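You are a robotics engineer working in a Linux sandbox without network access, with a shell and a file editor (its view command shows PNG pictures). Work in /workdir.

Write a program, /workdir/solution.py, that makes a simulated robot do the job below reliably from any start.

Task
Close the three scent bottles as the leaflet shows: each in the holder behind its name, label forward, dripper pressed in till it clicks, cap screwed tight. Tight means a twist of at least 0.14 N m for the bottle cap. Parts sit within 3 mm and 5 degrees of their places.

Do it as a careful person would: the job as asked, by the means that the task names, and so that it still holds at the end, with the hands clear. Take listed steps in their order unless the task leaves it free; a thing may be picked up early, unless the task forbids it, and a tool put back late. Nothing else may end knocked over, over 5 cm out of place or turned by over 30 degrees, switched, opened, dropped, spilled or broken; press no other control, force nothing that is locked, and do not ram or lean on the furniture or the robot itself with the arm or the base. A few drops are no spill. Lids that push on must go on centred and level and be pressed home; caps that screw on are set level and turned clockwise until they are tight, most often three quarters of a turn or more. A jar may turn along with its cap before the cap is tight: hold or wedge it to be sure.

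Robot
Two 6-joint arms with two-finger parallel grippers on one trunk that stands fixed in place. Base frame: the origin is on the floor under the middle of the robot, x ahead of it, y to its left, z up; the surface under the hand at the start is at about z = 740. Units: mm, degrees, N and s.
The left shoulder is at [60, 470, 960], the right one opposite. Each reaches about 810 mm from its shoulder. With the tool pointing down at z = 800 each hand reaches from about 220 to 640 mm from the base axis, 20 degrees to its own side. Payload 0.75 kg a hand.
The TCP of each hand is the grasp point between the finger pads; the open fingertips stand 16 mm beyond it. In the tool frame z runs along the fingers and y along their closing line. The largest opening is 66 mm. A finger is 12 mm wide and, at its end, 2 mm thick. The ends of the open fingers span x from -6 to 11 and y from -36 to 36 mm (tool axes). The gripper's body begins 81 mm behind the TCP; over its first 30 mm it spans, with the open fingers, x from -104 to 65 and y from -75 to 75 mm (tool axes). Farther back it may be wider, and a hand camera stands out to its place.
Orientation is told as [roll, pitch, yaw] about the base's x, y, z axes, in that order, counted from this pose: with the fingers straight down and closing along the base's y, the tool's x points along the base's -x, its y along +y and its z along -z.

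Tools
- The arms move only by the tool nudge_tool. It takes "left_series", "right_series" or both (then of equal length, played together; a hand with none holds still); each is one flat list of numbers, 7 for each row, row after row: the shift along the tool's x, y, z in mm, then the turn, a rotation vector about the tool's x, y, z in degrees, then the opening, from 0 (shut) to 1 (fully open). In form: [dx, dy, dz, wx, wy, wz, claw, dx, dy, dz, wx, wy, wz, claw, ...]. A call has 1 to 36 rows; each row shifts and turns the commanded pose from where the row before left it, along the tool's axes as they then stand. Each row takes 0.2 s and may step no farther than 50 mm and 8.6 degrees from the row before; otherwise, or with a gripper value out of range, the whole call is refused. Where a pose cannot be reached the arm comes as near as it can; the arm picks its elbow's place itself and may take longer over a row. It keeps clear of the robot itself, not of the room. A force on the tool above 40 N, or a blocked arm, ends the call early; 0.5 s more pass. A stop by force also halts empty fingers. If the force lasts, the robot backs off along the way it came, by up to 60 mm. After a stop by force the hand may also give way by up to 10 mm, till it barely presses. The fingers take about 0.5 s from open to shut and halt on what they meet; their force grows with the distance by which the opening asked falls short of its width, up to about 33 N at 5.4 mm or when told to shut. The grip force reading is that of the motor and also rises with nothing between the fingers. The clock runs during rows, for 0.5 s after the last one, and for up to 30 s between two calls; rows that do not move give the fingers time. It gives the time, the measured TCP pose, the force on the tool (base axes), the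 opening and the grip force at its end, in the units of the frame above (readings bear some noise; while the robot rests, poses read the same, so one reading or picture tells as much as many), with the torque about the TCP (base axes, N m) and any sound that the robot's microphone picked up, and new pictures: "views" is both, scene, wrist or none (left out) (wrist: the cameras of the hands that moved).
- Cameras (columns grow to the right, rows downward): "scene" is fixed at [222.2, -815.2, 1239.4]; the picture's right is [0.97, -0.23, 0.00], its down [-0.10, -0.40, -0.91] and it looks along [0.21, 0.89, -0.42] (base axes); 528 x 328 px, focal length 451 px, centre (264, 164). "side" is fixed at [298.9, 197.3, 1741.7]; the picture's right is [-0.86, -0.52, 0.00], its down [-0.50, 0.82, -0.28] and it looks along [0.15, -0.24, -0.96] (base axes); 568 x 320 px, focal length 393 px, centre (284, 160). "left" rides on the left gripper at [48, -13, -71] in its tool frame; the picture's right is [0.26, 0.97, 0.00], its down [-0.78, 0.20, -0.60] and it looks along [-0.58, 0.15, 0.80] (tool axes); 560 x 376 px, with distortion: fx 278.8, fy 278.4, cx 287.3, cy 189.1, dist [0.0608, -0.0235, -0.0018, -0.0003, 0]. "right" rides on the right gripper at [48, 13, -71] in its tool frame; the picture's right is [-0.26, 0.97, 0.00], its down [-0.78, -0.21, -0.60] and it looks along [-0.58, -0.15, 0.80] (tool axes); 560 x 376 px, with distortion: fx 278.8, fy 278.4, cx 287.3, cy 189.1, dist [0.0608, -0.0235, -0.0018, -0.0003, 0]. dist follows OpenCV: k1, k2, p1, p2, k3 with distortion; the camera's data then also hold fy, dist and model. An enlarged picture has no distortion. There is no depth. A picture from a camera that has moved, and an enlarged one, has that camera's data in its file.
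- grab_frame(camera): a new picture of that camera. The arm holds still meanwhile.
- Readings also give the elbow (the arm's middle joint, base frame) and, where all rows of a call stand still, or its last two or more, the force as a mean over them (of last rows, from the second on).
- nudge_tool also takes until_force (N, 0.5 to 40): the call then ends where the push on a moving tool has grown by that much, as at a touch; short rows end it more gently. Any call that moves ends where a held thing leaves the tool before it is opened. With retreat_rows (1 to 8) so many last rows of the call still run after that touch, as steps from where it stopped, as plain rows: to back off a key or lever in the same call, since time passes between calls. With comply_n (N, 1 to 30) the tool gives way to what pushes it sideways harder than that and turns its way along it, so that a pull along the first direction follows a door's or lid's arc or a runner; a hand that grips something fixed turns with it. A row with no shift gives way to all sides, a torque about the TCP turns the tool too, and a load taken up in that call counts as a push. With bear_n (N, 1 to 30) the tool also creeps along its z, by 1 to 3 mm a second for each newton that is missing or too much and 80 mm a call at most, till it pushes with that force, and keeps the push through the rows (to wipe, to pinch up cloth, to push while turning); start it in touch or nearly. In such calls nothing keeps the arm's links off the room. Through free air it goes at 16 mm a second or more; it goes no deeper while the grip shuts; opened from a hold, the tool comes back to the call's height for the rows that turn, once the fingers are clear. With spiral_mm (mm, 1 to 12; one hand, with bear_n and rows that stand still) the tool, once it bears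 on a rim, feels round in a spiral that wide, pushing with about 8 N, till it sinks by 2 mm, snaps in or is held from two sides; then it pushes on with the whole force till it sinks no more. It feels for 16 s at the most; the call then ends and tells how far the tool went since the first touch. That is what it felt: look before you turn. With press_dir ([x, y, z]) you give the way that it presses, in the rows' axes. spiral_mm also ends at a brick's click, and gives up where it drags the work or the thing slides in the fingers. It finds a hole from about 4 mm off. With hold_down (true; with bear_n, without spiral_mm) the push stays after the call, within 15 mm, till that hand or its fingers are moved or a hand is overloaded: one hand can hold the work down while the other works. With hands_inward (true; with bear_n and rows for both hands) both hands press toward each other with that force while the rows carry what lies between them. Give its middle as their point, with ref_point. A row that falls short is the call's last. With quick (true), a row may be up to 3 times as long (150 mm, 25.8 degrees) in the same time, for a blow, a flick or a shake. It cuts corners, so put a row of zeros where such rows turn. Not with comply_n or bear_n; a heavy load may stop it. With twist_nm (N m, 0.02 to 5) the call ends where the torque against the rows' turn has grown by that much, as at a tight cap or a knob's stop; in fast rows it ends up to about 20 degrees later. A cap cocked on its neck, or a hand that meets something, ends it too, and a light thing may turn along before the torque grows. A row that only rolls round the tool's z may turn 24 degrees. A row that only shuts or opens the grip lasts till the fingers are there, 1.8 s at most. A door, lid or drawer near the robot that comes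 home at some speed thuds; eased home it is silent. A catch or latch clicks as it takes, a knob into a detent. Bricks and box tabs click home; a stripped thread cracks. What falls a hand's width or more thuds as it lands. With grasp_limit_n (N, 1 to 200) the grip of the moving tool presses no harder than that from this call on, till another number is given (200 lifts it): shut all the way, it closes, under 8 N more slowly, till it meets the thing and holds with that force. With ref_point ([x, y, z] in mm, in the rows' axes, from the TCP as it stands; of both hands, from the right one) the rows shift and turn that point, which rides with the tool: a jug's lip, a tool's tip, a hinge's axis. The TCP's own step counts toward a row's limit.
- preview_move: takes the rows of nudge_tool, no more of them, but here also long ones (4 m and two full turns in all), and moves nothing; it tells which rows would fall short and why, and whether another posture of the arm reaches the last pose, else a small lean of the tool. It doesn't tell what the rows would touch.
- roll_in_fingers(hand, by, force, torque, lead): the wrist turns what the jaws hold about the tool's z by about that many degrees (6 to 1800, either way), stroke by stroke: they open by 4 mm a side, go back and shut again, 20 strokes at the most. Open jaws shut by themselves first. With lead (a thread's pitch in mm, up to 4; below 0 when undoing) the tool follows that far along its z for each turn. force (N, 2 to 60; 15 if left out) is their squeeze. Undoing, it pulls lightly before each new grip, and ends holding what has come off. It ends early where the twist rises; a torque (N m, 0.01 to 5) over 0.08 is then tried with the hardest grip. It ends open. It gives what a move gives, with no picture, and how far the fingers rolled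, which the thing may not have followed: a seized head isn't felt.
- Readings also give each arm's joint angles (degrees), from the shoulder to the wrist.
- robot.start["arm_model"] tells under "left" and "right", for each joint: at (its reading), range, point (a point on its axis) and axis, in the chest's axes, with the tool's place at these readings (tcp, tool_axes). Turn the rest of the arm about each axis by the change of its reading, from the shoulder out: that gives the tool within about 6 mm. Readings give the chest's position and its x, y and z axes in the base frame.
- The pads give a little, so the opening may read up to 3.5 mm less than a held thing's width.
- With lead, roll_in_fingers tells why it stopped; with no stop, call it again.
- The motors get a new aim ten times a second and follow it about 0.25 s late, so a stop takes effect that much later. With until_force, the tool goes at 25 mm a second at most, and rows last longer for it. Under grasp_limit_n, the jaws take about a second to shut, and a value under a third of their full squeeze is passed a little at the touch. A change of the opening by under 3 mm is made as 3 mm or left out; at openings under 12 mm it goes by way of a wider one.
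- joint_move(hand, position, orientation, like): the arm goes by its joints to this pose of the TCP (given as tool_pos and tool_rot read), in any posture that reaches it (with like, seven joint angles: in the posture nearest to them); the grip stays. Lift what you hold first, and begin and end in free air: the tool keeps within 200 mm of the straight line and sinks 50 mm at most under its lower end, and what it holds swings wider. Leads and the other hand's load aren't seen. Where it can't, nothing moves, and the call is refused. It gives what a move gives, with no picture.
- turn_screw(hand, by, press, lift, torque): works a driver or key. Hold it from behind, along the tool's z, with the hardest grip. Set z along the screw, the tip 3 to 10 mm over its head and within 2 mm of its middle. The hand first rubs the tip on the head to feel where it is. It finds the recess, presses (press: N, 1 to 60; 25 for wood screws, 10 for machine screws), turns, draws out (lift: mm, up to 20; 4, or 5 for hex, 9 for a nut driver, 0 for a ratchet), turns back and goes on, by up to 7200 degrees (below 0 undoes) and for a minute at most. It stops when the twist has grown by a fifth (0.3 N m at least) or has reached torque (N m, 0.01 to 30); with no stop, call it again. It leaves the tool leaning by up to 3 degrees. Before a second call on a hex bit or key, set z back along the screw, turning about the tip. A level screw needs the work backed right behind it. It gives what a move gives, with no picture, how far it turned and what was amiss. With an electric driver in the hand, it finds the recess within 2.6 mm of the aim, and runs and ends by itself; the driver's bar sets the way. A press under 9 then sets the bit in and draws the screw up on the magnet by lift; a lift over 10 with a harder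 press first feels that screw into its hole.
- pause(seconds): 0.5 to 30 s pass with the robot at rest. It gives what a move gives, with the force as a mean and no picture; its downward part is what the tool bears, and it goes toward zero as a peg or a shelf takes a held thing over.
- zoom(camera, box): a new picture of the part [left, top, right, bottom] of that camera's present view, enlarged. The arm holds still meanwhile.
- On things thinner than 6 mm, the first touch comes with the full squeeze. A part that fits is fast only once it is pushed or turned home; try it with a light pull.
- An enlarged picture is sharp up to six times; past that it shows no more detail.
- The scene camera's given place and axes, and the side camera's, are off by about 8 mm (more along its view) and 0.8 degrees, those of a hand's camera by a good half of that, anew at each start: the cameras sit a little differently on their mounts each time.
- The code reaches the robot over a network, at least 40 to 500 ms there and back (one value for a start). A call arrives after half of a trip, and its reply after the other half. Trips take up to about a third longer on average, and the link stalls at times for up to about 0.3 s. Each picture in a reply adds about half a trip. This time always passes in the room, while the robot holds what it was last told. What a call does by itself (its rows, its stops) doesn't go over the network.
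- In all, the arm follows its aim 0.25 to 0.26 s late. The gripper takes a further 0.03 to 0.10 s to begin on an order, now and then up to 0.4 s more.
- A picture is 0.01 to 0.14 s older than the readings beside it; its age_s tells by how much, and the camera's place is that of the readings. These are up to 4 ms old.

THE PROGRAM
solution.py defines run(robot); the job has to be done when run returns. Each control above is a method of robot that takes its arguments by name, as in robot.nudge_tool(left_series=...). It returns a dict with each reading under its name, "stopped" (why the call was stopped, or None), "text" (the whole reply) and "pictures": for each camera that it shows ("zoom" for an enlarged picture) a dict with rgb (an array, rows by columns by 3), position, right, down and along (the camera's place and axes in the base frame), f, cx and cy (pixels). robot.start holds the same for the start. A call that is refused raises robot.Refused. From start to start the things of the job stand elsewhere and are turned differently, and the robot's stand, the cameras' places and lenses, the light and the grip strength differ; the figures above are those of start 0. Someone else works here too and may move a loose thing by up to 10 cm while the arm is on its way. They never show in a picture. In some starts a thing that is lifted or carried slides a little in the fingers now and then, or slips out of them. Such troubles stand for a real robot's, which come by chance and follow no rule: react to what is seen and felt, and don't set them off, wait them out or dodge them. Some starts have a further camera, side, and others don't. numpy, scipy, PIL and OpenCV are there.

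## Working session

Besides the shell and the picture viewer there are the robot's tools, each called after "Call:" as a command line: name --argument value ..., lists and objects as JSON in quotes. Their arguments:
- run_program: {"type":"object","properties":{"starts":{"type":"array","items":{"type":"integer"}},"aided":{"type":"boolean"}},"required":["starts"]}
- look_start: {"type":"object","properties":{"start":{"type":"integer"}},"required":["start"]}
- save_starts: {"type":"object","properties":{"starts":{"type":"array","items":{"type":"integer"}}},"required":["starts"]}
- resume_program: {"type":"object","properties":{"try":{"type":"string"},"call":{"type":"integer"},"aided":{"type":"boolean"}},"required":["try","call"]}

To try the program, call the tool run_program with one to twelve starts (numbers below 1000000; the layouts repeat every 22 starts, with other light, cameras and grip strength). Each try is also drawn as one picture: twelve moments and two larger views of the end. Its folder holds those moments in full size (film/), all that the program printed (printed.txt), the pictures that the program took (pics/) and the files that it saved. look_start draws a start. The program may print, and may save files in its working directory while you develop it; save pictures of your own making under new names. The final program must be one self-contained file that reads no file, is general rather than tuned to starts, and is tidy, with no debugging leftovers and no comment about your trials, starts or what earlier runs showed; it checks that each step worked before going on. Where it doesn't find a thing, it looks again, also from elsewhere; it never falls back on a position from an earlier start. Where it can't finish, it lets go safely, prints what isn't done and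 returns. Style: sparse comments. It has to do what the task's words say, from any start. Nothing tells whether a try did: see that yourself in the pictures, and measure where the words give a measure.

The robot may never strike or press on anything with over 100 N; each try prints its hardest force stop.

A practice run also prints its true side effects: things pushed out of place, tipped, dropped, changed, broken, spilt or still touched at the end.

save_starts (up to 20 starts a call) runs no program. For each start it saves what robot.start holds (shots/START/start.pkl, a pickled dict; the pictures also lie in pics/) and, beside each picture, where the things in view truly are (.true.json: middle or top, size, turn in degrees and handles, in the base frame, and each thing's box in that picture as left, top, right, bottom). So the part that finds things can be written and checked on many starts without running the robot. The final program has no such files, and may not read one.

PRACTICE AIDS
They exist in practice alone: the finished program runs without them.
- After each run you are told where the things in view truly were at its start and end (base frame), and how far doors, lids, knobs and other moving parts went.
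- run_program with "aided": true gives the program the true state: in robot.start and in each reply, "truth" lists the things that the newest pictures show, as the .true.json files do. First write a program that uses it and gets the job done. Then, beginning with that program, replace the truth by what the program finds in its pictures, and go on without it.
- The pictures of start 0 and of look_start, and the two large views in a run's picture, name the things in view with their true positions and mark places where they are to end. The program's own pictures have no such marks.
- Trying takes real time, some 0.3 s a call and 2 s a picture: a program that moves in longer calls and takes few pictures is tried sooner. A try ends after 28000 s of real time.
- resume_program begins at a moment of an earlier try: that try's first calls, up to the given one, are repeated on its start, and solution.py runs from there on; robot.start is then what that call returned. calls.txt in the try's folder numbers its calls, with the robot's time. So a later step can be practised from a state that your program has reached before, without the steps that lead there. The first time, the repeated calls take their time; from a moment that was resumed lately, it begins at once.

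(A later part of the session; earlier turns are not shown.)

```bash
cd /workdir && cat src/e_calib.py src/e_find.py src/f_cell.py
```

```text
# ---------------------------------------------------------------- calibration on the holder

def plane_grid(x, y, z, step):
    X, Y = np.meshgrid(np.arange(x[0], x[1], step), np.arange(y[0], y[1], step), indexing="ij")
    return np.stack([X, Y, np.full(X.shape, float(z))], -1)


def tag_masks(image):
    r, g, b = np.moveaxis(image / (image.sum(-1, keepdims=True) + 30), -1, 0)
    return [(g - r > 0.04) & (g - b > 0.04), (b - r > 0.08) & (b - g > 0.01), (r - g > 0.2) & (g - b < 0.09)]


def spot_holder(view, orders, x=(350, 700), y=(-330, 280), yaws=range(-20, 21, 4)):
    """Search for the row of three name tags. Returns score, colour order, pose and apparent scale."""
    grid = plane_grid(x, y, TABLE + HOLDER_HEIGHT, 2.0)
    masks = [mask.astype(np.float32) for mask in tag_masks(sample(view.image, view.project(grid)))]
    dx, dy = np.meshgrid(np.arange(-20, 21) * 2.0, np.arange(-24, 25) * 2.0, indexing="ij")
    best = (0.0, None, None, 1.0)
    for yaw, scale in itertools.product(yaws, (0.9, 1.0, 1.1)):
        R = turn(UP * yaw)
        across, along = np.abs(dx * R[0, 0] + dy * R[1, 0]) / scale, np.abs(dx * R[0, 1] + dy * R[1, 1]) / scale
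        inside, near = (across < 11) & (along < 33), (across < 18) & (along < 40)
        kernel = (np.where(inside, 1, -1.0 * near) / inside.sum()).astype(np.float32)
        fits = [np.clip(cv2.filter2D(mask, -1, kernel, borderType=cv2.BORDER_CONSTANT), -0.2, 1) for mask in masks]
        pitch = np.round(R[:2, 1] * POCKET_PITCH * scale / 2).astype(int)
        for order in orders:
            score = sum(np.roll(fits[scent], pitch * (slot - 1), (0, 1)) for slot, scent in enumerate(order))
            if score.max() > best[0]:
                tag = grid[np.unravel_index(score.argmax(), score.shape)]
                best = (float(score.max()), order, Pose(R, tag + R @ vec(TAG_AHEAD, 0, -HOLDER_HEIGHT)), scale)
    return best


def fit_fingers(views):
    """Where the open fingertips are in the camera's own axes, from pictures with changing background."""
    arm, opening = views[0].arm, views[0].opening
    view = View(arm.first_picture, arm.mount)
    view.image = np.mean([v.image for v in views], 0)
    share = np.linspace(0.12, 0.88, 12)[:, None]
    lines = [(edge + vec(0, opening / 2, 0)) * vec(1, side, 1) for side in (-1, 1) for edge in FINGER_EDGES]
    points = np.vstack([a + share * (b - a) for a, b in lines])
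    ahead = points + np.repeat([unit(b - a) for a, b in lines], len(share), 0)
    inside = np.repeat([vec(2, side * (opening / 2 + 2), 0) for side in (-1, 1)], 3 * len(share), 0)

    def outward():
        normal = unit(view.project(ahead) - view.project(points))[:, ::-1] * vec(1, -1)
        return normal * np.sign(((view.project(points) - view.project(inside)) * normal).sum(1))[:, None]

    def place(x):
        view.pose = Pose(turn(x[:3]) @ arm.mount.R, arm.mount.p + x[3:])

    grey = cv2.GaussianBlur(np.log(view.image[..., 0] + 20), (0, 0), 1.5)
    shifts = box(np.arange(-20, 21, 1.5), np.arange(-14, 15, 1.0), np.arange(-22, 23, 1.5))
    uv, normal = view.project(points[::2] - shifts[:, None]), outward()[::2]
    contrast = np.minimum(sample(grey, uv + 3 * normal) - sample(grey, uv - 3 * normal), 0.6).mean(1)
    x = np.r_[0, 0, 0, shifts[contrast.argmax()]]
    for reach in (6, 4, 3, 2):
        place(x)
        uv, normal = view.project(points), outward()
        offset, clear = find_edges(view, uv, normal, np.tile(DARK, (len(uv), 1)), reach)

        def residual(x):
            place(x)
            return np.r_[(((view.project(points) - uv) * normal).sum(1) - offset) * clear, 1.5 * x[:3]]

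        x = least_squares(residual, x, loss="soft_l1", f_scale=0.3).x
    place(x)
    tips = np.array([[3.5, -opening / 2, 16], [3.5, opening / 2, 16]])
    return tips, view.pose.inv()(tips), view.pose


def guess_camera(view, holder, order):
    """A first guess of a camera's pose from the name tags in its picture, or None."""
    x, y = holder.pose.p[:2]
    score, _, seen, scale = spot_holder(view, [order], (x - 140, x + 70), (y - 200, y + 200),
                                        holder.pose.yaw + np.arange(-9, 10, 3))
    if score < 0.9:
        return None
    top, local = UP * HOLDER_HEIGHT, seen.inv() @ view.pose
    return holder.pose @ Pose(local.R, top + (local.p - top) / scale)


def locate_camera(wide, close, pose, mount, holder):
    """The camera's pose in the holder's axes, from a wide and an enlarged picture; None if it is unclear."""
    for view, reaches in ((wide, (6, 5, 4)), (wide, (3, 2, 1.5)), (close, (2, 1.5, 1, 0.7))):
        view.pose, view.slack = pose, vec(5, 5, 5, 20, 20, 20)
        view.screens = [(pose @ mount.inv())(part) for part in finger_parts(view.opening)]
        adjust([view], [holder], reaches)
        pose = view.pose
    return holder.pose.inv() @ pose if holder.match > 0.55 and holder.seen > 110 else None


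def calibrate(arms, sights, fingers, holder):
    """Fit both arms' errors, and the holder's place, to camera poses measured against the holder."""
    n = len(ERROR_SLACK)
    centre = UP * HOLDER_HEIGHT
    torques = [view.arm.weight_torques(view.q) for view, _ in sights]

    def residual(x):
        placed = standing(x[0], x[1], TABLE, x[2]).inv()
        out = []
        for k, arm in enumerate(arms):
            arm.set_error(x[3 + k * n:3 + (k + 1) * n])
            tips, measured, _ = fingers[arm.side]
            out += [arm.error / ERROR_SLACK, (arm.camera.inv()(tips) - measured).ravel() / 0.2]
        for (view, measured), torque in zip(sights, torques):
            camera = placed @ view.arm.forward(view.q, torque) @ view.arm.camera
            out += [(camera.inv()(centre) - measured.inv()(centre)) / 0.4, turn_of(camera.R @ measured.R.T) / 0.12]
        return np.concatenate(out)

    x = np.r_[holder.pose.p[:2], holder.pose.yaw, np.concatenate([arm.error for arm in arms])]
    scale, weights = np.r_[5, 5, 1, ERROR_SLACK, ERROR_SLACK], np.ones(len(residual(x)))
    for soft in (1e3, 1e3, 12, 6, 4, 3, 3, 3):
        now = residual(x)
        weights[-6 * len(sights):] = 1 / np.sqrt(1 + (now[-6 * len(sights):] / soft) ** 2)
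        slopes = np.array([(residual(x + 0.01 * step) - now) / 0.01 for step in np.diag(scale)])
        x = x - scale * np.linalg.lstsq((slopes * weights).T, now * weights, rcond=None)[0]
    misses = residual(x)[-6 * len(sights):].reshape(-1, 6)
    holder.pose = standing(x[0], x[1], TABLE, x[2])
    return np.sqrt((misses ** 2).mean(1))



# ---------------------------------------------------------------- finding the parts

LABEL_HUES = vec(49, 23, -130)


class Sighting:
    """A wide view, with its colours taken relative to the table's."""

    def __init__(self, view, holder):
        self.view = view
        self.clear = (~view.mask(view.screens, 3)).astype(np.float32)
        y = holder.pose.p[1]
        table = plane_grid((260, 660), (y - 300, y + 300), TABLE, 6)
        logs = np.log(view.image + 8)
        samples, shown = self.pick(logs, table)
        tone = logs - np.median(samples[shown] if shown.any() else logs.reshape(-1, 3), 0)
        light, cool, green = tone.mean(-1), tone[..., 2] - tone[..., 0], tone[..., 1] - tone[..., 0]
        self.tones = np.dstack([light, cool, green])
        wood = ramp(np.abs(cool), 0.26, 0.16) * ramp(np.abs(green), 0.14, 0.09) * ramp(light, -1.0, -0.8)
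        self.classes = {
            "bottle": ramp(light, -0.25, -0.5) * ramp(green, -0.08, -0.2),
            "cap": ramp(light, -0.45, -0.75) * ramp(cool, -0.15, 0.05) * ramp(green, 0.7, 0.5),
            "dripper": ramp(light, -0.6, -0.35) * ramp(cool, 0.15, 0.3) * ramp(cool, 1.1, 0.85),
            "table": np.maximum(wood, ramp(cool, 0.95, 1.15) * ramp(light, -0.5, -0.3))}

    def pick(self, image, points, clear=None):
        """The picture's values at some points, and which of them it shows."""
        uv = self.view.project(points)
        shown = (sample(self.clear if clear is None else clear, uv) > 0.9) & (self.view.depth(points) > 20)
        return sample(image, uv), shown


def agreement(sightings, kind, points):
    """The share of the pictures that show a kind's colour at the points."""
    votes, count = 0.0, 0.3
    for sighting in sightings:
        values, shown = sighting.pick(sighting.classes[kind], points)
        weight = shown * np.minimum(1, (380 / norm(points - sighting.view.pose.p)) ** 2)
        votes, count = votes + values * weight, count + weight
    return votes / count


def hot_spots(sightings, kind, heights, radius, x, y):
    """Places where the pictures agree on a patch of a kind's colour, the clearest first."""
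    step = 3.0
    maps = [agreement(sightings, kind, plane_grid(x, y, TABLE + height, step)) for height in heights]
    share = np.prod(maps, 0) ** (1 / len(maps))
    score = ndimage.gaussian_filter(share, 0.3 * radius / step) - 0.8 * ndimage.gaussian_filter(share, 2 * radius / step)
    peaks = np.argwhere((score == ndimage.maximum_filter(score, int(2.4 * radius / step))) & (score > 0.2))
    return [vec(x[0], y[0]) + step * peak for peak in sorted(peaks, key=lambda peak: -score[tuple(peak)])]


def fit_part(part, sightings, slack, blockers, reaches):
    """Fit a part to the nearest pictures that show it."""
    views = [s.view for s in sightings if s.pick(s.clear, part.centre[None])[1][0]]
    views = sorted(views, key=lambda view: norm(view.pose.p - part.centre))[:6]
    poses = [view.pose for view in views]
    for view in views:
        view.slack = vec(0, 0, 0, 1, 1, 1)
    part.loosen(slack)
    adjust(views, [part], reaches, blockers)
    for view, pose in zip(views, poses):
        view.pose, view.slack = pose, np.zeros(6)


def read_label(bottle, sightings, blockers):
    """Add what the pictures show of the four faces, and turn the bottle's axes so that the label is on the -x one.

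    While no label has been seen, the least seen face takes its place."""
    white = box((-20,), (-9, -3, 3, 9), (43.5, 47.7, 52))
    coloured = box((-20,), (-12, -10, 10, 12), (31, 35, 61, 65))
    for sighting in sightings:
        view = sighting.view
        nearer = [s for b in blockers if view.depth(b.centre) < view.depth(bottle.centre) for s in b.solids()]
        clear = sighting.clear * ~view.mask(nearer, 1)
        for face in range(4):
            pose = bottle.pose @ standing(0, 0, 0, 90 * face)
            ray = view.pose.p - pose(white.mean(0))
            facing = unit(ray) @ -pose.R[:, 0]
            (middle, a), (bands, b) = (sighting.pick(sighting.tones, pose(p), clear) for p in (white, coloured))
            if facing > 0.2 and min(a.mean(), b.mean()) > 0.4:
                whiteness = (ramp(middle[a, 0], -0.8, -0.4) * ramp(middle[a, 1], -0.1, 0.2)).mean()
                weight = a.mean() * min(1.0, facing * view.focal[0] / norm(ray)) ** 2
                bottle.faces[face] += weight * np.r_[1, whiteness, np.median(bands[b, 1:], 0)]
    seen, whiteness = bottle.faces[:, 0], bottle.faces[:, 1]
    misses = np.abs(wrap(heading_of(bottle.faces[:, 2:])[:, None] - LABEL_HUES))
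    labelled = whiteness / (seen + 0.04) * ramp(misses.min(1), 45, 25)
    face = labelled.argmax() if labelled.max() > 0.45 else (seen - whiteness).argmin()
    note("label", labelled, seen, bottle.faces[face, 2:] / max(seen[face], 1e-6))
    bottle.pose, bottle.faces = bottle.pose @ standing(0, 0, 0, 90 * face), np.roll(bottle.faces, -face, 0)
    bottle.scent = int(misses[face].argmin()) if labelled.max() > 0.45 else None
    bottle.shape = bottle_shape(bottle.scent)


PROBES = {"bottle": ((15, 50, 85), 17), "cap": ((8, 22), 14), "dripper": ((15,), 9)}


def find_seated(kind, seat, sightings, known):
    """The part of a kind that the pictures show at a seat, if any."""
    part = Part(kind, seat)
    fit_part(part, sightings, (0, 0, 0, 1.5, 1.5, 2), known, (4, 3, 2, 1.5))
    colour = agreement(sightings, kind, part.pose(np.outer(PROBES[kind][0], UP))).mean()
    note("seat", kind, desc(part.pose), part.match, colour)
    return part if part.match > 0.5 and colour > 0.4 else None


def find_parts(kind, count, sightings, x, y, known):
    """The best matches of a kind that stand on the table, apart from the known things."""
    heights, radius = PROBES[kind]
    spots = [spot for spot in hot_spots(sightings, kind, heights, radius, x, y)
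             if not any(body.covers(spot, radius / 2) for body in known)]
    guesses = [Part(kind, standing(*spot)) for spot in spots[:count + 4]]
    found = []
    for guess in guesses:
        blockers = known + found + (guesses[len(found) + 1:count] if kind == "bottle" else [])
        part = guess
        for _ in range(2):
            tried = [Part(kind, standing(*part.pose.p[:2], TABLE, yaw)) for yaw in ((0, 30, 60) if kind == "bottle" else (0,))]
            for part in tried:
                fit_part(part, sightings, (0, 0, 15 * (kind == "bottle"), 8, 8, 1), blockers, radius * vec(0.6, 0.4, 0.25, 0.2))
            part = max(tried, key=lambda part: part.match)
            if norm(part.pose.p - guess.pose.p) < 4:
                break
        fit_part(part, sightings, (0, 0, 5 * (kind == "bottle"), 3, 3, 1.5), blockers, (2, 1.5))
        part.match *= ramp(agreement(sightings, kind, part.pose(np.outer(heights, UP))).mean(), 0.2, 0.5)
        found.append(part)
    best = []
    for part in sorted(found, key=lambda part: -part.match):
        if len(best) < count and part.match > 0.45 and not any(b.covers(part.pose.p, radius / 2) for b in known + best):
            best.append(part)
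    note(kind, *[f"{p.pose.p[:2].round()}{p.match:.2f}" + "!" * (p not in best) for p in found])
    return best


class Relief:
    """Heights of everything that stands about, on a grid."""
    STEP, X, Y = 4.0, (100, 900), (-800, 800)
    BASE_FRONT, BASE_TOP = 205.0, 840.0

    def __init__(self, sightings, known):
        """The ground is raised wherever no picture shows the table through it, known things aside."""
        grid = plane_grid(self.X, self.Y, TABLE, 2 * self.STEP)
        points = grid[:, :, None] + np.arange(0, 260, 12.0)[:, None] * UP
        solids = [solid for body in known for solid in body.solids()]
        votes = []
        for sighting in sightings:
            values, shown = sighting.pick(sighting.classes["table"], points, sighting.clear * ~sighting.view.mask(solids, 4))
            votes.append((values, shown & (norm(points - sighting.view.pose.p) < 700)))
        bare = sum((values * shown)[..., 0] for values, shown in votes) > 0.5 * sum(shown[..., 0] for _, shown in votes) - 0.01
        far_edge = ndimage.binary_opening(bare, np.ones((7, 7))) | (grid[..., 0] < 640)
        table, count = 0.0, 0.0
        for sighting, (values, shown) in zip(sightings, votes):
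            eye = sighting.view.pose.p
            ends = eye + (points - eye) * ((eye[2] - TABLE) / np.maximum(eye[2] - points[..., 2:], 1))
            i, j = np.moveaxis(self.cells(ends) // 2, -1, 0)
            table, count = table + values * shown * far_edge[i, j], count + shown
        filled = np.cumprod((table < 0.2 * count + 0.01)[..., 1:], -1).sum(-1) * (count[..., 1] > 0)
        filled = ndimage.grey_opening(filled * (grid[..., 0] > self.BASE_FRONT + 40), 3)
        heights = np.where(grid[..., 0] < self.BASE_FRONT, self.BASE_TOP, TABLE + 12.0 * (filled + (filled > 0)))
        self.heights = np.kron(heights, np.ones((2, 2)))

    def cells(self, points):
        index = np.round((points[..., :2] - vec(self.X[0], self.Y[0])) / self.STEP).astype(int)
        return np.clip(index, 0, (vec(np.ptp(self.X), np.ptp(self.Y)) / self.STEP).astype(int) - 1)


# ---------------------------------------------------------------- the work place

CALIBRATION_VIEWS = ((0, 8, 935), (25, 25, 920), (-20, 38, 905), (-45, 30, 910), (-45, 8, 950), (-70, 33, 910),
                     (-90, 25, 925), (-105, 10, 960))
SURVEY_VIEWS = ((590, 300, 940, -105, 20), (470, 330, 1010, -90, 0), (330, 110, 1040, 0, -10), (330, 290, 1030, -60, 0))
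FURTHER_VIEWS = ((300, 400, 1000, 0, -10), (480, 150, 960, -60, -5), (330, -20, 980, -40, -15))
KINDS = ("bottle", "dripper", "cap")


class Cell:
    """The arms, and what is known of the things on the table."""

    def __init__(self, robot):
        self.robot = robot
        self.arms = [Arm(robot, "left"), Arm(robot, "right")]
        self.holder, self.order, self.relief, self.parts = None, None, None, []

    def park(self, arm):
        pose = Pose(tool_axes(-20 * arm.sign, 5), (340, 420 * arm.sign, 990))
        if norm(arm.pose.p - pose.p) > 40:
            arm.travel(pose)

    def travel(self, arm, target):
        self.park(self.arms[arm is self.arms[0]])
        arm.travel(target)

    def aimed(self, arm, target, heading, tilt, height, through=(0, 0, 22)):
        """The reachable tool pose at this height that comes nearest to showing the target behind a point of the tool."""
        R = tool_axes(heading, tilt)
        sight = R @ unit(through - arm.camera.p)
        camera = R @ arm.camera.p + UP * height
        p = target + sight * (camera[2] - target[2]) / sight[2] - R @ arm.camera.p
        return arm.pulled_in(Pose(R, p), 575)

    def placed(self, kind, slot):
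        return next((part for part in self.parts if part.kind == kind and part.slot == slot), None)

    def seat(self, kind, slot):
        """Where a part comes to rest at a pocket."""
        if kind == "bottle":
            return self.holder.pose @ standing(0, (1 - slot) * POCKET_PITCH, POCKET_FLOOR)
        return standing(*self.placed("bottle", slot).pose(UP * (DRIPPER_HOME if kind == "dripper" else CAP_LOOSE)))

    def open_seats(self, kind):
        """The pockets at which a part of this kind is the next to go in."""
        below = KINDS[:KINDS.index(kind)]
        return [slot for slot in range(3) if not self.placed(kind, slot) and all(self.placed(k, slot) for k in below)]

    def others(self, *left_out, slot=None):
        """The known things, but for some parts and what is at one pocket."""
        return [self.holder] + [part for part in self.parts if part not in left_out and (slot is None or part.slot != slot)]

    def find_holder(self):
        orders = list(itertools.permutations(range(3)))
        found = [spot_holder(View(picture), orders) for picture in self.robot.start["pictures"].values()]
        for arm, y in itertools.product(self.arms, (40, 160, -60)):
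            if max(f[0] for f in found) > 1.6:
                break
            self.travel(arm, Pose(tool_axes(-10 * arm.sign, 15), (370, y * arm.sign, 990)))
            found.append(spot_holder(arm.snap(), orders))
        score, self.order, pose, _ = max(found, key=lambda f: f[0])
        if score < 1.2:
            raise Trouble("the holder was not found")
        self.holder = Body(holder_shape(self.order), pose)

    def sight_holder(self, arm):
        """Look at the holder from many sides. Returns the fingers' fit and the views with their measured poses."""
        target = self.holder.pose(vec(-20, 0, HOLDER_HEIGHT))
        arm.set_opening(MAX_OPENING)
        views, pairs = [], []
        for heading, tilt, height in CALIBRATION_VIEWS:
            pose = self.aimed(arm, target, heading * arm.sign, tilt, height)
            if np.isfinite(arm.strain(pose.p, pose.R)):
                self.travel(arm, pose)
                wide = arm.snap()
                views.append(wide)
                guess = guess_camera(wide, self.holder, self.order)
                if guess:
                    pairs.append((wide, arm.snap((wide.pose @ guess.inv())(self.holder.surroundings(6))), guess))
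        fingers = fit_fingers(views)
        sights = [(close, locate_camera(wide, close, guess, fingers[2], self.holder)) for wide, close, guess in pairs]
        sights = [(view, pose) for view, pose in sights if pose]
        if len(sights) < 4:
            raise Trouble(f"the {arm.side} camera did not see the holder well enough")
        return fingers, sights

    def calibrate(self):
        fingers, sights = {}, []
        for arm in self.arms:
            fingers[arm.side], found = self.sight_holder(arm)
            sights += found
        misses = calibrate(self.arms, sights, fingers, self.holder)
        note("calibration", misses.round(1), self.holder.pose.p, self.holder.pose.yaw)
        if np.median(misses) > 4:
            raise Trouble("the arms could not be calibrated on the holder")

    def look_round(self, stations):
        sightings = []
        for arm in sorted(self.arms, key=lambda arm: abs(arm.pose.p[1])):
            for x, y, z, heading, tilt in stations:
                pose = Pose(tool_axes(heading * arm.sign, tilt), (x, self.holder.pose.p[1] + y * arm.sign, z))
                self.travel(arm, arm.pulled_in(pose, 575))
                arm.set_opening(MAX_OPENING)
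                sightings.append(Sighting(arm.snap(), self.holder))
        return sightings

    def survey(self):
        """Find all loose parts and the heights of everything else, from more places if some part is missing."""
        sightings, y = [], self.holder.pose.p[1]
        for stations in (SURVEY_VIEWS, FURTHER_VIEWS):
            sightings += self.look_round(stations)
            self.parts = [part for part in self.parts if part.home]
            for kind in KINDS:
                for slot in self.open_seats(kind):
                    part = find_seated(kind, self.seat(kind, slot), sightings, self.others())
                    if part:
                        part.slot = None if kind == "bottle" else slot
                        self.parts.append(part)
                wanted = 3 - sum(part.kind == kind for part in self.parts)
                if wanted:
                    self.parts += find_parts(kind, wanted, sightings, (225, 730), (y - 440, y + 440), self.others())
            if len(self.parts) == 3 * len(KINDS):
                break
        for part in self.parts:
            if part.kind == "bottle" and part.slot is None:
                read_label(part, sightings, self.others(part))
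        self.relief = Relief(sightings, self.others())
        keep(sightings)
```

```bash
cd /workdir && cat src/g_plan.py; cat dev/dbg.py dev/full.py dev/slip.py dev/build.py
```

```text
# ---------------------------------------------------------------- planning

# The fingertips' lower corner goes this high on a part and this far short of its axis.
Grip = namedtuple("Grip", "height short opening width")
GRIPS = {"bottle": Grip(82.5, 2.0, 44, 20.5), "dripper": Grip(13.0, 2.5, 38, 18.9), "cap": Grip(9.0, 1.0, 46, 28.5)}
CORNER = vec(8.5, 0, 16)
HEADINGS, TILTS = np.arange(0, 360, 5.0), np.arange(15, 61, 5.0)
REGRIP_COST = 3.0

# A part is taken with the tool at a heading and tilt, and brought to a goal: at a pocket, or on the table if slot is None.
Move = namedtuple("Move", "cost part arm heading tilt goal slot")


def grasp_at(place, heading, tilt, grip):
    R = tool_axes(heading, tilt)
    return place + UP * grip.height - grip.short * np.cross(R[..., 1], UP) - R @ CORNER, R


class Obstacles:
    """Ceilings over everything that stands about, one for each safety margin."""
    MARGINS, COSTS = (4, 8, 14, 22), vec(0, 0.3, 1.2, 5, np.inf)

    def __init__(self, relief, bodies):
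        self.cells = relief.cells
        heights = np.where(relief.heights > TABLE, relief.heights, 0).astype(np.float32)
        for solid in (solid for body in bodies for solid in body.solids()):
            patch = np.zeros(heights.shape, np.float32)
            cv2.fillConvexPoly(patch, cv2.convexHull(self.cells(solid)[:, ::-1].astype(np.int32)), float(solid[:, 2].max()))
            heights = np.maximum(heights, patch)
        discs = [cv2.getStructuringElement(cv2.MORPH_ELLIPSE, (2 * round(m / relief.STEP) + 1,) * 2) for m in self.MARGINS]
        self.ceilings = np.dstack([cv2.dilate(heights, disc) + margin for disc, margin in zip(discs, self.MARGINS)])

    def lift_needed(self, points):
        """For each margin, by how much each set of points would have to rise to keep it."""
        i, j = np.moveaxis(self.cells(points), -1, 0)
        return (self.ceilings[i, j] - points[..., 2:]).max(-2)

    def cost(self, points):
        return self.COSTS[(self.lift_needed(points) > 0).sum(-1)]


def grasp_costs(arms, obstacles, pose, grip):
    """The cost of each grasp of a standing part: by arm, tilt, and heading counted from the part's yaw."""
    tilt, heading = np.meshgrid(TILTS, HEADINGS + pose.yaw, indexing="ij")
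    p, R = grasp_at(pose.p, heading, tilt, grip)
    costs = np.array([np.maximum(arm.strain(p, R), arm.strain(p + 30 * UP, R)) for arm in arms]) + ((tilt - 25) / 22) ** 2
    able = np.isfinite(costs).any(0)
    if able.any():
        points = hand_points(grip.opening) @ np.swapaxes(R[able], 1, 2) + p[able][:, None]
        low = points[:, -len(HAND_BODY):, 2].min(1) < TABLE + 15
        costs[:, able] += np.where(low, np.inf, obstacles.cost(points))
    return costs


def cheapest(costs):
    return np.unravel_index(costs.argmin(), costs.shape)


class Planner:
    """Finds the next move for one kind of part: straight to a pocket, or to a free spot for a better grip."""

    def __init__(self, cell, kind):
        self.cell, self.kind, self.spots = cell, kind, None

    def costs(self, pose, bodies):
        return grasp_costs(self.cell.arms, Obstacles(self.cell.relief, bodies), pose, GRIPS[self.kind])

    def free_spots(self):
        """Spots on the table, each with its grasp costs by the part's yaw and the costs of turning a part there."""
        if self.spots is None:
            obstacles = Obstacles(self.cell.relief, self.cell.others())
            footprint = SHAPES[self.kind].points * vec(1.4, 1.4, 0)
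            turned = np.add.outer(*[np.arange(len(HEADINGS))] * 2) % len(HEADINGS)
            self.spots = []
            for place in plane_grid((310, 640), self.cell.holder.pose.p[1] + vec(-210, 211), TABLE, 35).reshape(-1, 3):
                if obstacles.cost(place + footprint) == 0:
                    plain = grasp_costs(self.cell.arms, obstacles, standing(*place), GRIPS[self.kind]).astype(np.float32)
                    costs = np.moveaxis(plain[..., turned], 2, 0)
                    self.spots.append((place, costs, (plain + costs).min((1, 2, 3))[turned[-np.arange(len(HEADINGS))]]))
        return self.spots

    def plan(self, part, slot):
        seat = self.cell.seat(self.kind, slot)
        start = self.costs(part.pose, self.cell.others(part))
        end = self.costs(seat, self.cell.others(part, slot=slot))
        if any(other.slot is None and other.covers(seat.p, 5) for other in self.cell.parts if other is not part):
            end += np.inf
        way = end.argmin(2)
        if self.kind != "bottle":
            end = end.min(2, keepdims=True)
        a, t, g = cheapest(start + end)
        goal = seat if self.kind == "bottle" else standing(*seat.p, HEADINGS[way[a, t]] - HEADINGS[g])
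        best = (np.inf if part.doubtful else (start + end).min(), (a, t, g), goal, slot)
        for place, costs, turning in self.free_spots() if best[0] > REGRIP_COST + 1 else ():
            onward = (costs + end).min((1, 2, 3))
            onward = np.minimum(onward, (turning + onward).min(1) + REGRIP_COST)
            total = (start + costs).min((1, 2, 3)) + onward + REGRIP_COST
            total += 0.002 * (norm(place - part.pose.p) + norm(place - seat.p))
            if total.min() < best[0]:
                k = total.argmin()
                best = (total[k], cheapest(start + costs[k]), standing(*place, HEADINGS[k]), None)
        cost, (a, t, g), goal, slot = best
        return Move(cost, part, self.cell.arms[a], part.pose.yaw + HEADINGS[g], TILTS[t], goal, slot)

    def next_move(self):
        cell = self.cell
        loose = [part for part in cell.parts if part.kind == self.kind and part.slot is None]
        slots = cell.open_seats(self.kind)
        moves = {(part, slot): self.plan(part, slot) for part in loose for slot in slots if part.scent in (None, cell.order[slot])}
        shares = [[moves[pair] for pair in zip(loose, order) if pair in moves] for order in itertools.permutations(slots)]
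        share = min(shares, key=lambda share: sum(min(move.cost, 100) - 200 for move in share))
        move = min(share, key=lambda move: move.cost, default=None)
        if move is None or not np.isfinite(move.cost):
            raise Trouble(f"no {self.kind} was found within reach")
        return move


def carry_way(arm, obstacles, start, goal, turning, opening):
    """Poses of the held part from above its start to above a goal, as low as what lies between allows."""
    hold = arm.grasp.inv()
    load = np.vstack([hold(hand_points(opening)), arm.held.shape.points[::3]])
    low = max(start.p[2], goal.p[2])
    along = np.linspace(0, 1, 31)
    R = turn(np.outer(start.yaw + turning * along, UP))
    middle = (start.p + goal.p) * vec(0.5, 0.5, 0) + UP * low
    ways = []
    for via in middle + box(*[np.arange(-140, 141, 35)] * 2, (0,)):
        corners = np.array([np.r_[start.p[:2], low], via, np.r_[goal.p[:2], low]])
        lengths = np.r_[0, np.cumsum(norm(np.diff(corners, axis=0)) + 0.01)]
        places = np.array([np.interp(along * lengths[-1], lengths, c) for c in corners.T]).T
        lift = max(obstacles.lift_needed(load @ np.swapaxes(R, 1, 2) + places[:, None])[:, 2].max(), 0)
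        strain = arm.strain(places + UP * lift + R @ hold.p, R @ hold.R).max()
        ways.append((lift + 0.2 * lengths[-1] + 10 * min(strain, 50), corners + UP * lift, lengths))
    _, corners, lengths = min(ways, key=lambda way: way[0])
    shares = eased(int(1.5 * max(lengths[-1] / 18, abs(turning) / 6)) + 2)
    return [standing(*[np.interp(s * lengths[-1], lengths, c) for c in corners.T], start.yaw + turning * s) for s in np.r_[0, shares]]


def stroke_plan(cell, cap):
    """The arm, tilt, first heading and length of the strokes that turn a cap on its bottle."""
    obstacles = Obstacles(cell.relief, cell.others(slot=cap.slot))
    costs = grasp_costs(cell.arms, obstacles, standing(*cap.pose.p), GRIPS["cap"]) + TILTS[:, None] / 30
    plans = []
    for steps in (4, 6, 9, 12, 15, 18):
        worst = np.max([np.roll(costs, k, 2) for k in range(steps + 1)], 0)
        a, t, g = cheapest(worst)
        plans.append((worst.min() + 25 / steps, cell.arms[a], TILTS[t], HEADINGS[g], 5 * steps))
    cost, *plan = min(plans, key=lambda plan: plan[0])
    note("strokes", cost, plan[0].side, *plan[1:])
    if not np.isfinite(cost):
        raise Trouble("the cap is out of reach")
    return plan


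import pickle, time, traceback
np.set_printoptions(precision=2, suppress=True, linewidth=220)
REC = []
CLOCK = [0.0, 0]
LOG=[]
def note(*a):
    import io;f=io.StringIO();_note(f,*a);open('notes.txt','a').write(f.getvalue())
    if a[0] in('TROUBLE',): print(f.getvalue()[:200],end='')
def _note(f,*a):
    print(f"[{CLOCK[0]:.0f}s #{CLOCK[1]}]", *[round(float(x), 2) if isinstance(x, (float, np.floating)) else x for x in a],file=f)
class Tap:
    def __init__(s, robot):
        s._r = robot; s.start = robot.start; s.Refused = robot.Refused; s.truth = robot.start.get('truth')
    def __getattr__(s, name):
        f = getattr(s._r, name)
        def call(**kw):
            r = f(**kw); CLOCK[1] += 1
            if 'time_s' in r: CLOCK[0] = r['time_s']
            if r.get('truth'): s.truth = r['truth']
            REC.append((name, kw, {k: v for k, v in r.items() if k != 'pictures'}, {c: {k: v for k, v in p.items() if k != 'rgb'} for c, p in (r.get('pictures') or {}).items()}))
            known = ('time_s', 'left_', 'right_', 'chest', 'left joints', 'right joints', 'taken', 'stops so far')
            extra = [l for l in r['text'].split('\n') if not l.startswith(known)]
            if extra and name not in ('zoom', 'grab_frame'): note('TEXT', name, extra)
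            return r
        return call
def save(**kw):
    pickle.dump(dict(rec=REC, **kw), open('log.pkl', 'wb'))
def dump(v, tag=''):
    return dict(tag=tag, side=v.arm.side, q=v.q, opening=v.opening, R=v.pose.R, p=v.pose.p, screens=v.screens,
                pic=dict(rgb=v.rgb, f=v.focal[0], fy=v.focal[1], cx=v.centre[0], cy=v.centre[1], dist=v.dist))
def undump(d):
    v = View(d['pic'], Pose(d['R'], d['p']), screens=d['screens']); v.tag, v.side, v.q, v.opening = d['tag'], d['side'], d['q'], d['opening']
    return v
def things(robot, name):
    out = {}
    for p in robot.start['truth'] if isinstance(robot.start['truth'], list) else []:
        if name in p['name']: out[tuple(p['centre'])] = p
    return list(out.values())
class Pk(pickle.Pickler):
    def persistent_id(s, o):
        if isinstance(o, Tap): return ('robot',)
        if isinstance(o, type) and o.__name__ in globals() and globals()[o.__name__] is o and o.__module__ == Pose.__module__: return ('class', o.__name__)
        for n in ('CAP', 'DRIPPER'):
            if o is globals()[n]: return ('class', n)
    def reducer_override(s, o):
        if type(o).__name__ == 'View':
            return (object.__new__, (type(o),), {k: v for k, v in o.__dict__.items() if k != 'image'})
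        return NotImplemented
def checkpoint(obj):
    Pk(open(f'state{CLOCK[1]}.pkl', 'wb')).dump((CLOCK, obj)); note('CHECKPOINT')
def restore(robot, path):
    class Up(pickle.Unpickler):
        def persistent_load(s, i): return robot if i[0] == 'robot' else globals()[i[1]]
    clock, obj = Up(open(path, 'rb')).load(); CLOCK[:] = clock
    return obj
View.__getattr__ = lambda s, n: s.__dict__.setdefault('image', cv2.GaussianBlur(s.rgb.astype(np.float32), (0, 0), 0.7)) if n == 'image' else object.__getattribute__(s, n)
def overlay(v,bodies,k=1):
    im=cv2.resize(np.ascontiguousarray(v.rgb),None,fx=k,fy=k,interpolation=cv2.INTER_CUBIC)
    for b in bodies:
        f=outline_samples(v,b,v.covers(bodies))
        if f is None: continue
        for u in v.project(f[0]): cv2.circle(im,tuple(np.round(((u+.5)*k-.5)*8).astype(int)),5,(0,255,255),-1,cv2.LINE_AA,3)
    return im
def shot(views,bodies,tag=''):
    ims=[overlay(v,bodies) for v in views]; h=max(i.shape[0] for i in ims)
    cv2.imwrite(f'v{CLOCK[1]:04d}{tag}.jpg',np.hstack([np.pad(i,((0,h-i.shape[0]),(0,0),(0,0))) for i in ims])[...,::-1],[1,90])
def truth(robot,name):
    return [(t['centre'],t['yaw'],t['tilt']) for t in robot.truth or [] if name in t['name']]
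def desc(P): return f'{P.p.round(2)} yaw {P.yaw:.2f} lean {P.R[:2,2].__mul__(57.3).round(2)}'
KEPT=[]
def keep(S): KEPT.append([dump(s.view,'survey') for s in S])
TR=[]
def trace(x,f=None): TR.append(str(int(round(100*x))) if f is None else f'{x[0]:.1f},{x[1]:.1f},{-x[2]:.1f}/{f:.0f}')
def traced():
    t=' '.join(TR);TR.clear();return t
_run=run
def run(robot):
    robot=Tap(robot)
    try: _run(robot)
    except Exception: print(traceback.format_exc()[-900:])
    print('end',CLOCK)
    save(kept=KEPT)
RNG=np.random.default_rng()
DROPS={'bottle':0,'dripper':0,'cap':0}
_follow=Arm.follow
_carry=Worker.carry
def follow_drop(self,poses,*a,**k):
    if not getattr(self,'drop',False): return _follow(self,poses,*a,**k)
    self.drop=False
    n=int(RNG.integers(2,len(poses)));claw=self.claw
    real=self.robot.nudge_tool
    path=[self.q]
    for pose in poses[:n+1]: path.append(self.solve(pose,path[-1]))
    cmds=[q+(self.command-self.q) for q in path[1:]]
    cut=max(len(cmds)-4,0)
    if cut: self.send(cmds[:cut])
    def tap(**kw):
        s=kw[self.side+'_series']
        for i in range(max(len(s)//7-2,0),len(s)//7): s[7*i+6]=min((self.opening+14)/66,1)
        return real(**kw)
    self.robot.__dict__['nudge_tool']=tap
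    try: self.send(cmds[cut:])
    finally: del self.robot.__dict__['nudge_tool']
    note('DROPPED',self.held.kind,n,len(poses),(self.pose@self.grasp).p)
    self.send([],still=5);self.lost_aim=True
    return 'the held thing left the tool (practice)'
def carry_drop(self,arm,*a,**k):
    kind=arm.held.kind
    if DROPS[kind]>0 and RNG.random()<DROP_P: DROPS[kind]-=1;arm.drop=True
    return _carry(self,arm,*a,**k)
DROP_P=1.0
Arm.follow=follow_drop;Worker.carry=carry_drop
import sys,glob
src=''.join(open(f).read() for f in sorted(glob.glob('/workdir/src/*.py')))
open('/workdir/dev/core.py','w').write(src)
if len(sys.argv)>1:
    extra=''.join(open('/workdir/dev/'+f).read() for f in sys.argv[1:] if f!='final')
    open('/workdir/solution.py','w').write(src+extra)
```

```bash
cd /workdir && cat src/h_work.py
```

```text
# ---------------------------------------------------------------- the job

# How far above its seat a part is clear of what it goes into, and how far above it may rest when it is in.
ENTRY = {"bottle": HOLDER_HEIGHT - POCKET_FLOOR, "dripper": BOTTLE_HEIGHT - DRIPPER_HOME, "cap": 13.5}
RESTING = {"bottle": 3.5, "dripper": 6.0, "cap": 5.0}
NUDGES = vec((0, 0, 0), (0, 0, 0), (-1.2, 0, 0), (1.2, 0, 0), (0, 1.2, 0), (0, -1.2, 0))
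FLANGE_TOP, ASTRIDE = 18.0, Grip(22.5, 0.5, 28, 12.0)
GRIP_FORCE, TIGHT_TWIST = 40, 0.26
BOTTLE_TOP = box((-24, 24), (-24, 24), (58, 130))


class Worker:
    def __init__(self, cell):
        self.cell = cell

    # looking

    def look(self, arm, part, doubt):
        """Measure a part's place afresh; doubt is how far off (mm) it may be."""
        if part.slot is not None and part.kind != "bottle":
            return self.gauge(arm, part, doubt)
        view = arm.snap(part.surroundings(8 + doubt))
        before = part.pose
        part.loosen((0, 0, min(doubt, 4) * (part.kind == "bottle"), doubt, doubt, min(doubt, 1.5)))
        spins = (0, -6, 6) if part.kind == "bottle" else (0,)
        shifts = box(*[(0, -1.3 * doubt, 1.3 * doubt)] * 2, (0,))
        starts = [before.turned(UP * spin, before.p).shifted(shift) for spin in spins for shift in shifts]
        best_fit([view], part, starts, (doubt / 2 + 2, 2.5, 2, 1.5, 1, 1), self.cell.others(part))
        note("look", part.kind, desc(part.pose), "moved", part.pose.p - before.p, part.match, part.seen)
        shot([view], [part])
        if part.match < 0.45 or part.seen < 20:
            raise Trouble(f"a {part.kind} is not where it was")

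    def gauge(self, arm, part, doubt):
        """Measure a dripper or cap together with the bottle that it sits on."""
        bottle = self.cell.placed("bottle", part.slot)
        view = arm.snap(bottle.pose(BOTTLE_TOP))
        part.pose = standing(*bottle.pose(UP * self.height(part)), part.pose.yaw)
        camera, view.slack = view.pose, vec(0, 0, 0, 2, 2, 0)
        bottle.loosen((0, 0, 2, 0, 0, 0))
        part.loosen((1, 1, 0, 0.2, 0.2, 3))
        adjust([view], [part, bottle], (doubt + 2, 2.5, 1.5, 1, 0.7), self.cell.others(slot=part.slot))
        shot([view], [part, bottle])
        for body in self.cell.parts:
            if body.slot == part.slot:
                body.pose = body.pose.shifted(camera.p - view.pose.p)
        note("gauge", part.kind, self.height(part), desc(part.pose), camera.p - view.pose.p, part.match, part.seen, bottle.match)
        if part.match < 0.4:
            raise Trouble(f"a {part.kind} is not on its bottle")

    def height(self, part):
        return part.pose.p[2] - self.cell.placed("bottle", part.slot).pose.p[2]

    def check_grip(self, arm, bottle=None):
        """Measure how the held part sits in the fingers, and with it the bottle that it goes onto."""
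        part = arm.held
        pose = arm.pose @ arm.grasp
        corners = pose(box(*zip(part.shape.points.min(0) - vec(12, 12, 16), part.shape.points.max(0) + 12)))
        view = arm.snap(corners if bottle is None else np.vstack([corners, bottle.pose(BOTTLE_TOP)]))
        if abs(arm.opening - GRIPS[part.kind].width) > 3.5:
            raise Trouble(f"a {part.kind} is not in the fingers as it should be")
        tool, axes = arm.pose, turn(UP * arm.attitude[0])
        part.pose = tool @ arm.grasp
        part.loosen((0.5, 3, 1.5 * (part.kind == "bottle"), 2, 0.4, 2), arm.grasp.inv()(CORNER), axes)
        starts = [part.pose.turned(axes[:, 1] * swing, tool(CORNER)).shifted(axes @ slide)
                  for swing in (0, -6, 6, -14, 14) for slide in box((0, -4, 4), (0,), (0, -4, 4, -8, -12))]
        best_fit([view], part, starts, (3, 2, 1.5, 1, 0.7), self.cell.others(part))
        note("grip", part.kind, desc(part.pose), "slid", part.pose.p - arm.pose(arm.grasp.p), part.match, part.seen, arm.opening, arm.grip)
        if part.match < 0.5:
            shot([view], [part])
            raise Trouble(f"a {part.kind} has shifted in the fingers")
        arm.grasp = tool.inv() @ part.pose
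        if bottle:
            before = bottle.pose
            bottle.loosen((0, 0, 2, 2, 2, 0))
            adjust([view], [bottle], (4, 3, 2, 1.5, 1, 0.7), self.cell.others(bottle))
            note("  under it", bottle.pose.p, bottle.pose.p - before.p, bottle.match, bottle.seen)
            if bottle.match < 0.5:
                bottle.pose = before
        shot([view], [part] + [bottle] * bool(bottle))

    def label_agrees(self, move):
        """Read a bottle's label from close by before it goes to a pocket."""
        cell, arm, bottle = self.cell, move.arm, move.part
        cell.travel(arm, cell.aimed(arm, bottle.centre, move.heading, min(move.tilt, 30), TRAVEL_HEIGHT, (20, 0, 16)))
        arm.set_opening(MAX_OPENING)
        self.look(arm, bottle, 6)
        yaw = bottle.pose.yaw
        read_label(bottle, [Sighting(arm.snap(), cell.holder)], cell.others(bottle))
        same_face = abs(wrap(bottle.pose.yaw - yaw)) < 45
        bottle.doubtful = same_face and bottle.scent is None
        return same_face and bottle.scent == cell.order[move.slot]

    # handling

    def close_in(self, arm, part, heading, tilt, grip):
        """With the open fingers round a part, bring them to the grip's place."""
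        for _ in range(3):
            self.look(arm, part, 2)
            p, R = grasp_at(part.pose.p, heading, tilt, grip)
            shift, _ = arm.miss(Pose(R, p), CORNER)
            level, height = (0.8, 0.5) if part.kind == "dripper" else (1.2, 1.0)
            if norm(shift[:2]) > 1.6 * level or abs(shift[2]) > 1.6 * height:
                arm.settle(Pose(R, p), CORNER, level, height, 1.2)
            if norm(shift) < 3:
                break

    def reach(self, arm, part, heading, tilt, grip):
        """Bring the open fingers down round a standing part."""
        def target(above):
            p, R = grasp_at(part.pose.p + UP * above, heading, tilt, grip)
            return Pose(R, p)

        above = part.shape.height - grip.height + 16
        self.cell.travel(arm, target(above))
        arm.set_opening(grip.opening)
        self.look(arm, part, 6)
        if norm(arm.miss(target(above), CORNER)[0][:2]) > 3:
            arm.move(target(above), 6)
        arm.move(target(1), 6)
        self.close_in(arm, part, heading, tilt, grip)

    def take(self, arm, part):
        arm.set_opening(0, grasp_limit_n=GRIP_FORCE)
        grasp = arm.pose.inv() @ part.pose
        arm.held, arm.grasp = part, grasp.shifted(vec(0, -grasp(UP * GRIPS[part.kind].height)[1], 0))
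        self.origin = part.pose
        self.check_grip(arm)
        arm.move(arm.pose.shifted(UP * 20), 6)
        self.check_grip(arm)

    def carry(self, arm, goal):
        part, hold = arm.held, arm.grasp.inv()
        start = standing(*arm.pose(arm.grasp.p), (arm.pose @ arm.grasp).yaw)
        first, last = (wrap(heading_of(np.cross((pose @ hold).R[:, 1], UP)) + 45 * arm.sign) for pose in (start, goal))
        obstacles = Obstacles(self.cell.relief, self.cell.others(part))
        way = [arm.pulled_in(pose @ hold, 599) for pose in carry_way(arm, obstacles, start, goal, last - first, arm.opening)]
        arm.check(arm.follow(arm.line(way[0], 12) + way + arm.line(goal @ hold, 8, way[-1])))

    def release(self, arm, opening, push=2.0):
        arm.bear(push)
        arm.set_opening(opening)
        arm.held = None

    def set_down(self, arm, goal):
        part = arm.held
        self.carry(arm, goal.shifted(UP * 16))
        self.check_grip(arm)
        if arm.lower(goal @ arm.grasp.inv(), arm.grasp.p, 2.0, -8.0, 1.5) > 7:
            raise Trouble(f"something is in the way of a {part.kind}")
        part.pose = standing(*arm.pose(arm.grasp.p), goal.yaw)
        self.release(arm, GRIPS[part.kind].opening)
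        self.look(arm, part, 3)
        part.doubtful = False

    def insert(self, arm, slot, yaw):
        """Bring the held part into its pocket or onto its bottle, till it rests there."""
        part, cell = arm.held, self.cell
        bottle, entry = cell.placed("bottle", slot), ENTRY[part.kind]

        def target(above, nudge=NUDGES[0]):
            shift = UP * above + turn(UP * arm.attitude[0]) @ nudge
            return standing(*(cell.seat(part.kind, slot).p + shift), yaw) @ arm.grasp.inv()

        self.carry(arm, standing(*(cell.seat(part.kind, slot).p + UP * (entry + 16)), yaw))
        self.check_grip(arm, bottle)
        arm.lower(target(0), arm.grasp.p, entry, entry + 5)
        for attempt, nudge in enumerate(NUDGES):
            self.check_grip(arm, bottle)
            caught = part.kind == "cap" and attempt > 0 and bottle.match < 0.5
            if caught:
                gap = arm.lower(arm.pose.shifted(-UP * (entry + 5)), arm.grasp.p, -50)
            else:
                gap = arm.lower(target(0, nudge), arm.grasp.p, entry, tolerance=0.35 if part.kind == "dripper" else 0.5)
            note("inserted", part.kind, gap, caught)
            if caught or gap < RESTING[part.kind]:
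                part.pose, part.slot = standing(*(cell.seat(part.kind, slot).p + UP * gap), yaw), slot
                return
            arm.move(target(entry + 6), 4)
        raise Trouble(f"a {part.kind} would not go in")

    def transfer(self, move):
        arm, part = move.arm, move.part
        note("MOVE", part.kind, desc(part.pose), move.cost, arm.side, wrap(move.heading), move.tilt, desc(move.goal), move.slot)
        if part.kind == "bottle" and move.slot is not None and not self.label_agrees(move):
            return
        self.reach(arm, part, move.heading, move.tilt, GRIPS[part.kind])
        self.take(arm, part)
        if move.slot is None:
            return self.set_down(arm, move.goal)
        arm.clicked = False
        self.insert(arm, move.slot, move.goal.yaw)
        if part.kind == "dripper":
            return self.press(arm, part, (6, 9, 12, 15, 18))
        self.release(arm, GRIPS[part.kind].opening)
        if part.kind == "bottle":
            self.check_seated(arm, part)

    # making fast

    def check_seated(self, arm, bottle):
        self.look(arm, bottle, 3)
        off = self.cell.seat("bottle", bottle.slot).inv() @ bottle.pose
        note("seated", desc(off))
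        if np.abs(off.p).max() > 3 or abs(off.yaw) > 5:
            raise Trouble("a bottle does not sit in its pocket")
        bottle.pose, bottle.home = bottle.pose.shifted(-UP * off.p[2]), True

    def press(self, arm, dripper, forces):
        """Push the gripped dripper straight down, harder and harder, till it clicks."""
        start, q, sideways = arm.pose, arm.q + arm.lag[1] * vec(0, 1, 0, 0, 0, 0), np.zeros(3)
        for force in forces:
            if arm.clicked or arm.send([q + arm.give(q, sideways - UP * force)], still=1):
                break
            sideways += vec(0.35, 0.35, 0) * arm.miss(start, CORNER)[0]
            note("press", force, -arm.miss(start, CORNER)[0], arm.force, arm.clicked)
        self.release(arm, 44, 6.0)
        arm.move(arm.pose.shifted(UP * 10), 5)
        self.look(arm, dripper, 2)
        dripper.pushes += 1
        dripper.home = self.height(dripper) < DRIPPER_HOME + (2 if arm.clicked else 0.8 if dripper.pushes > 3 else -9)

    def press_again(self, dripper):
        """Press on the dripper's flange from above, with its nozzle between the fingertips."""
        obstacles = Obstacles(self.cell.relief, self.cell.others(slot=dripper.slot))
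        a, t, g = cheapest(grasp_costs(self.cell.arms, obstacles, standing(*dripper.pose.p), ASTRIDE))
        arm = self.cell.arms[a]
        self.reach(arm, dripper, HEADINGS[g], TILTS[t], ASTRIDE)
        arm.set_opening(ASTRIDE.width)
        arm.clicked = False
        p, R = grasp_at(dripper.pose.p, HEADINGS[g], TILTS[t], ASTRIDE._replace(height=FLANGE_TOP))
        gap = arm.lower(Pose(R, p), CORNER, 2.0, -3.0, 0.7)
        note("astride", gap, arm.opening)
        self.press(arm, dripper, (9, 12, 15, 18, 21, 24, 27, 30, 32, 34, 36) if gap > -2.3 else ())

    def stroke(self, arm, cap, length, free):
        """Turn the gripped cap clockwise, step by step. Returns the most twist felt beyond that of free running."""
        start, angle, most, twist = arm.pose, 0.0, 0.0, 0.0
        low = self.height(cap) < CAP_TIGHT + 4
        while angle < length - 2 and most < TIGHT_TWIST:
            angles = angle + (15 if not low else 8 if twist < 0.08 else 4) * vec(0.2, 0.4, 0.6, 0.8, 1)
            poses = [start.turned(-UP * a, cap.pose.p).shifted(-UP * THREAD_PITCH * a / 360) for a in angles]
            arm.check(arm.follow(poses, -UP * 3, learn=False))
            angle = angles[-1]
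            felt = [torque for at, torque in free if abs(at - angle) <= 15]
            twist = arm.torque[2] - (np.clip(np.median(felt), 0.05, 0.35) if felt else 0.15)
            most = max(most, twist)
            trace(arm.torque[2])
            if not low:
                free.append((angle, arm.torque[2]))
        note("stroke", self.height(cap), most, traced(), arm.opening, arm.grip, arm.pose(CORNER) - poses[-1](CORNER))
        return most

    def screw(self, cap):
        """Turn a cap stroke by stroke till the twist rises, twice, with the cap down on its bottle."""
        grip = GRIPS["cap"]
        arm, tilt, first, length = stroke_plan(self.cell, cap)
        self.reach(arm, cap, first, tilt, grip)
        free, firm, idle, lowest = [], 0, 0.0, self.height(cap)
        while idle < 450:
            angle = length if self.height(cap) > CAP_TIGHT + 2 else min(length, 45)
            arm.set_opening(0, grasp_limit_n=GRIP_FORCE)
            if abs(arm.opening - grip.width) > 3:
                raise Trouble("the cap is not between the fingers")
            twist = self.stroke(arm, cap, angle, free)
            self.release(arm, grip.opening, 0)
            turned = wrap(arm.attitude[0] - first)
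            headings = first + turned * (1 - eased(int(abs(turned) / 6) + 2))
            arm.check(arm.follow([Pose(R, p) for p, R in zip(*grasp_at(cap.pose.p, headings, tilt, grip))]))
            self.close_in(arm, cap, first, tilt, grip)
            idle, lowest = (0.0, self.height(cap)) if self.height(cap) < lowest - 0.5 else (idle + angle, lowest)
            firm += self.height(cap) < CAP_TIGHT + 3 and twist > (TIGHT_TWIST if idle < 200 else 0.17)
            if firm == 2:
                cap.home = True
                return
        raise Trouble("a cap does not go down on its thread")

    # the whole

    def step(self, kind):
        """Do the next thing for a kind of part."""
        part = next((p for p in self.cell.parts if p.kind == kind and p.slot is not None and not p.home), None)
        if part is None:
            self.transfer(Planner(self.cell, kind).next_move())
        elif kind == "cap":
            self.screw(part)
        else:
            self.press_again(part)

    def put_back(self, arm):
        """Take the held part back to where it stood, or else straight down, till it rests on something."""
        try:
            arm.move(arm.pose.shifted(UP * 15), 5)
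            self.carry(arm, self.origin.shifted(UP * 25))
        except Trouble:
            pass
        if arm.opening > 4:
            bottom = (arm.pose @ arm.grasp)(arm.held.shape.points)[:, 2].min()
            arm.lower(arm.pose.shifted(UP * (TABLE - bottom)), CORNER, -50, -8.0)

    def let_go(self):
        """Put back whatever is held, and open the hands."""
        for arm in self.cell.arms:
            arm.read(self.cell.robot.pause(seconds=0.5))
            if arm.held and arm.held.slot is None and arm.opening > 4:
                try:
                    self.put_back(arm)
                except Trouble:
                    pass
            if arm.claw < 0.3:
                self.release(arm, max(arm.opening + 15, 44), 0)

    def missing(self, kind):
        return [slot for slot in range(3) if not getattr(self.cell.placed(kind, slot), "home", False)]

    def work(self):
        cell, troubles = self.cell, 0
        for kind in KINDS:
            for _ in range(30):
                if not self.missing(kind):
                    break
                try:
                    checkpoint(self)
                    if cell.relief is None:
                        cell.survey()
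                    self.step(kind)
                except Trouble as trouble:
                    note("TROUBLE", trouble)
                    self.let_go()
                    troubles += 1
                    if troubles > 10:
                        raise
                    cell.relief = None


def run(robot):
    cell = Cell(robot)
    worker = Worker(cell)
    try:
        cell.find_holder()
        cell.calibrate()
        worker.work()
    except Trouble as trouble:
        print("Stopped:", trouble)
    for arm in cell.arms:
        cell.park(arm)
    print({kind: worker.missing(kind) for kind in KINDS})
```

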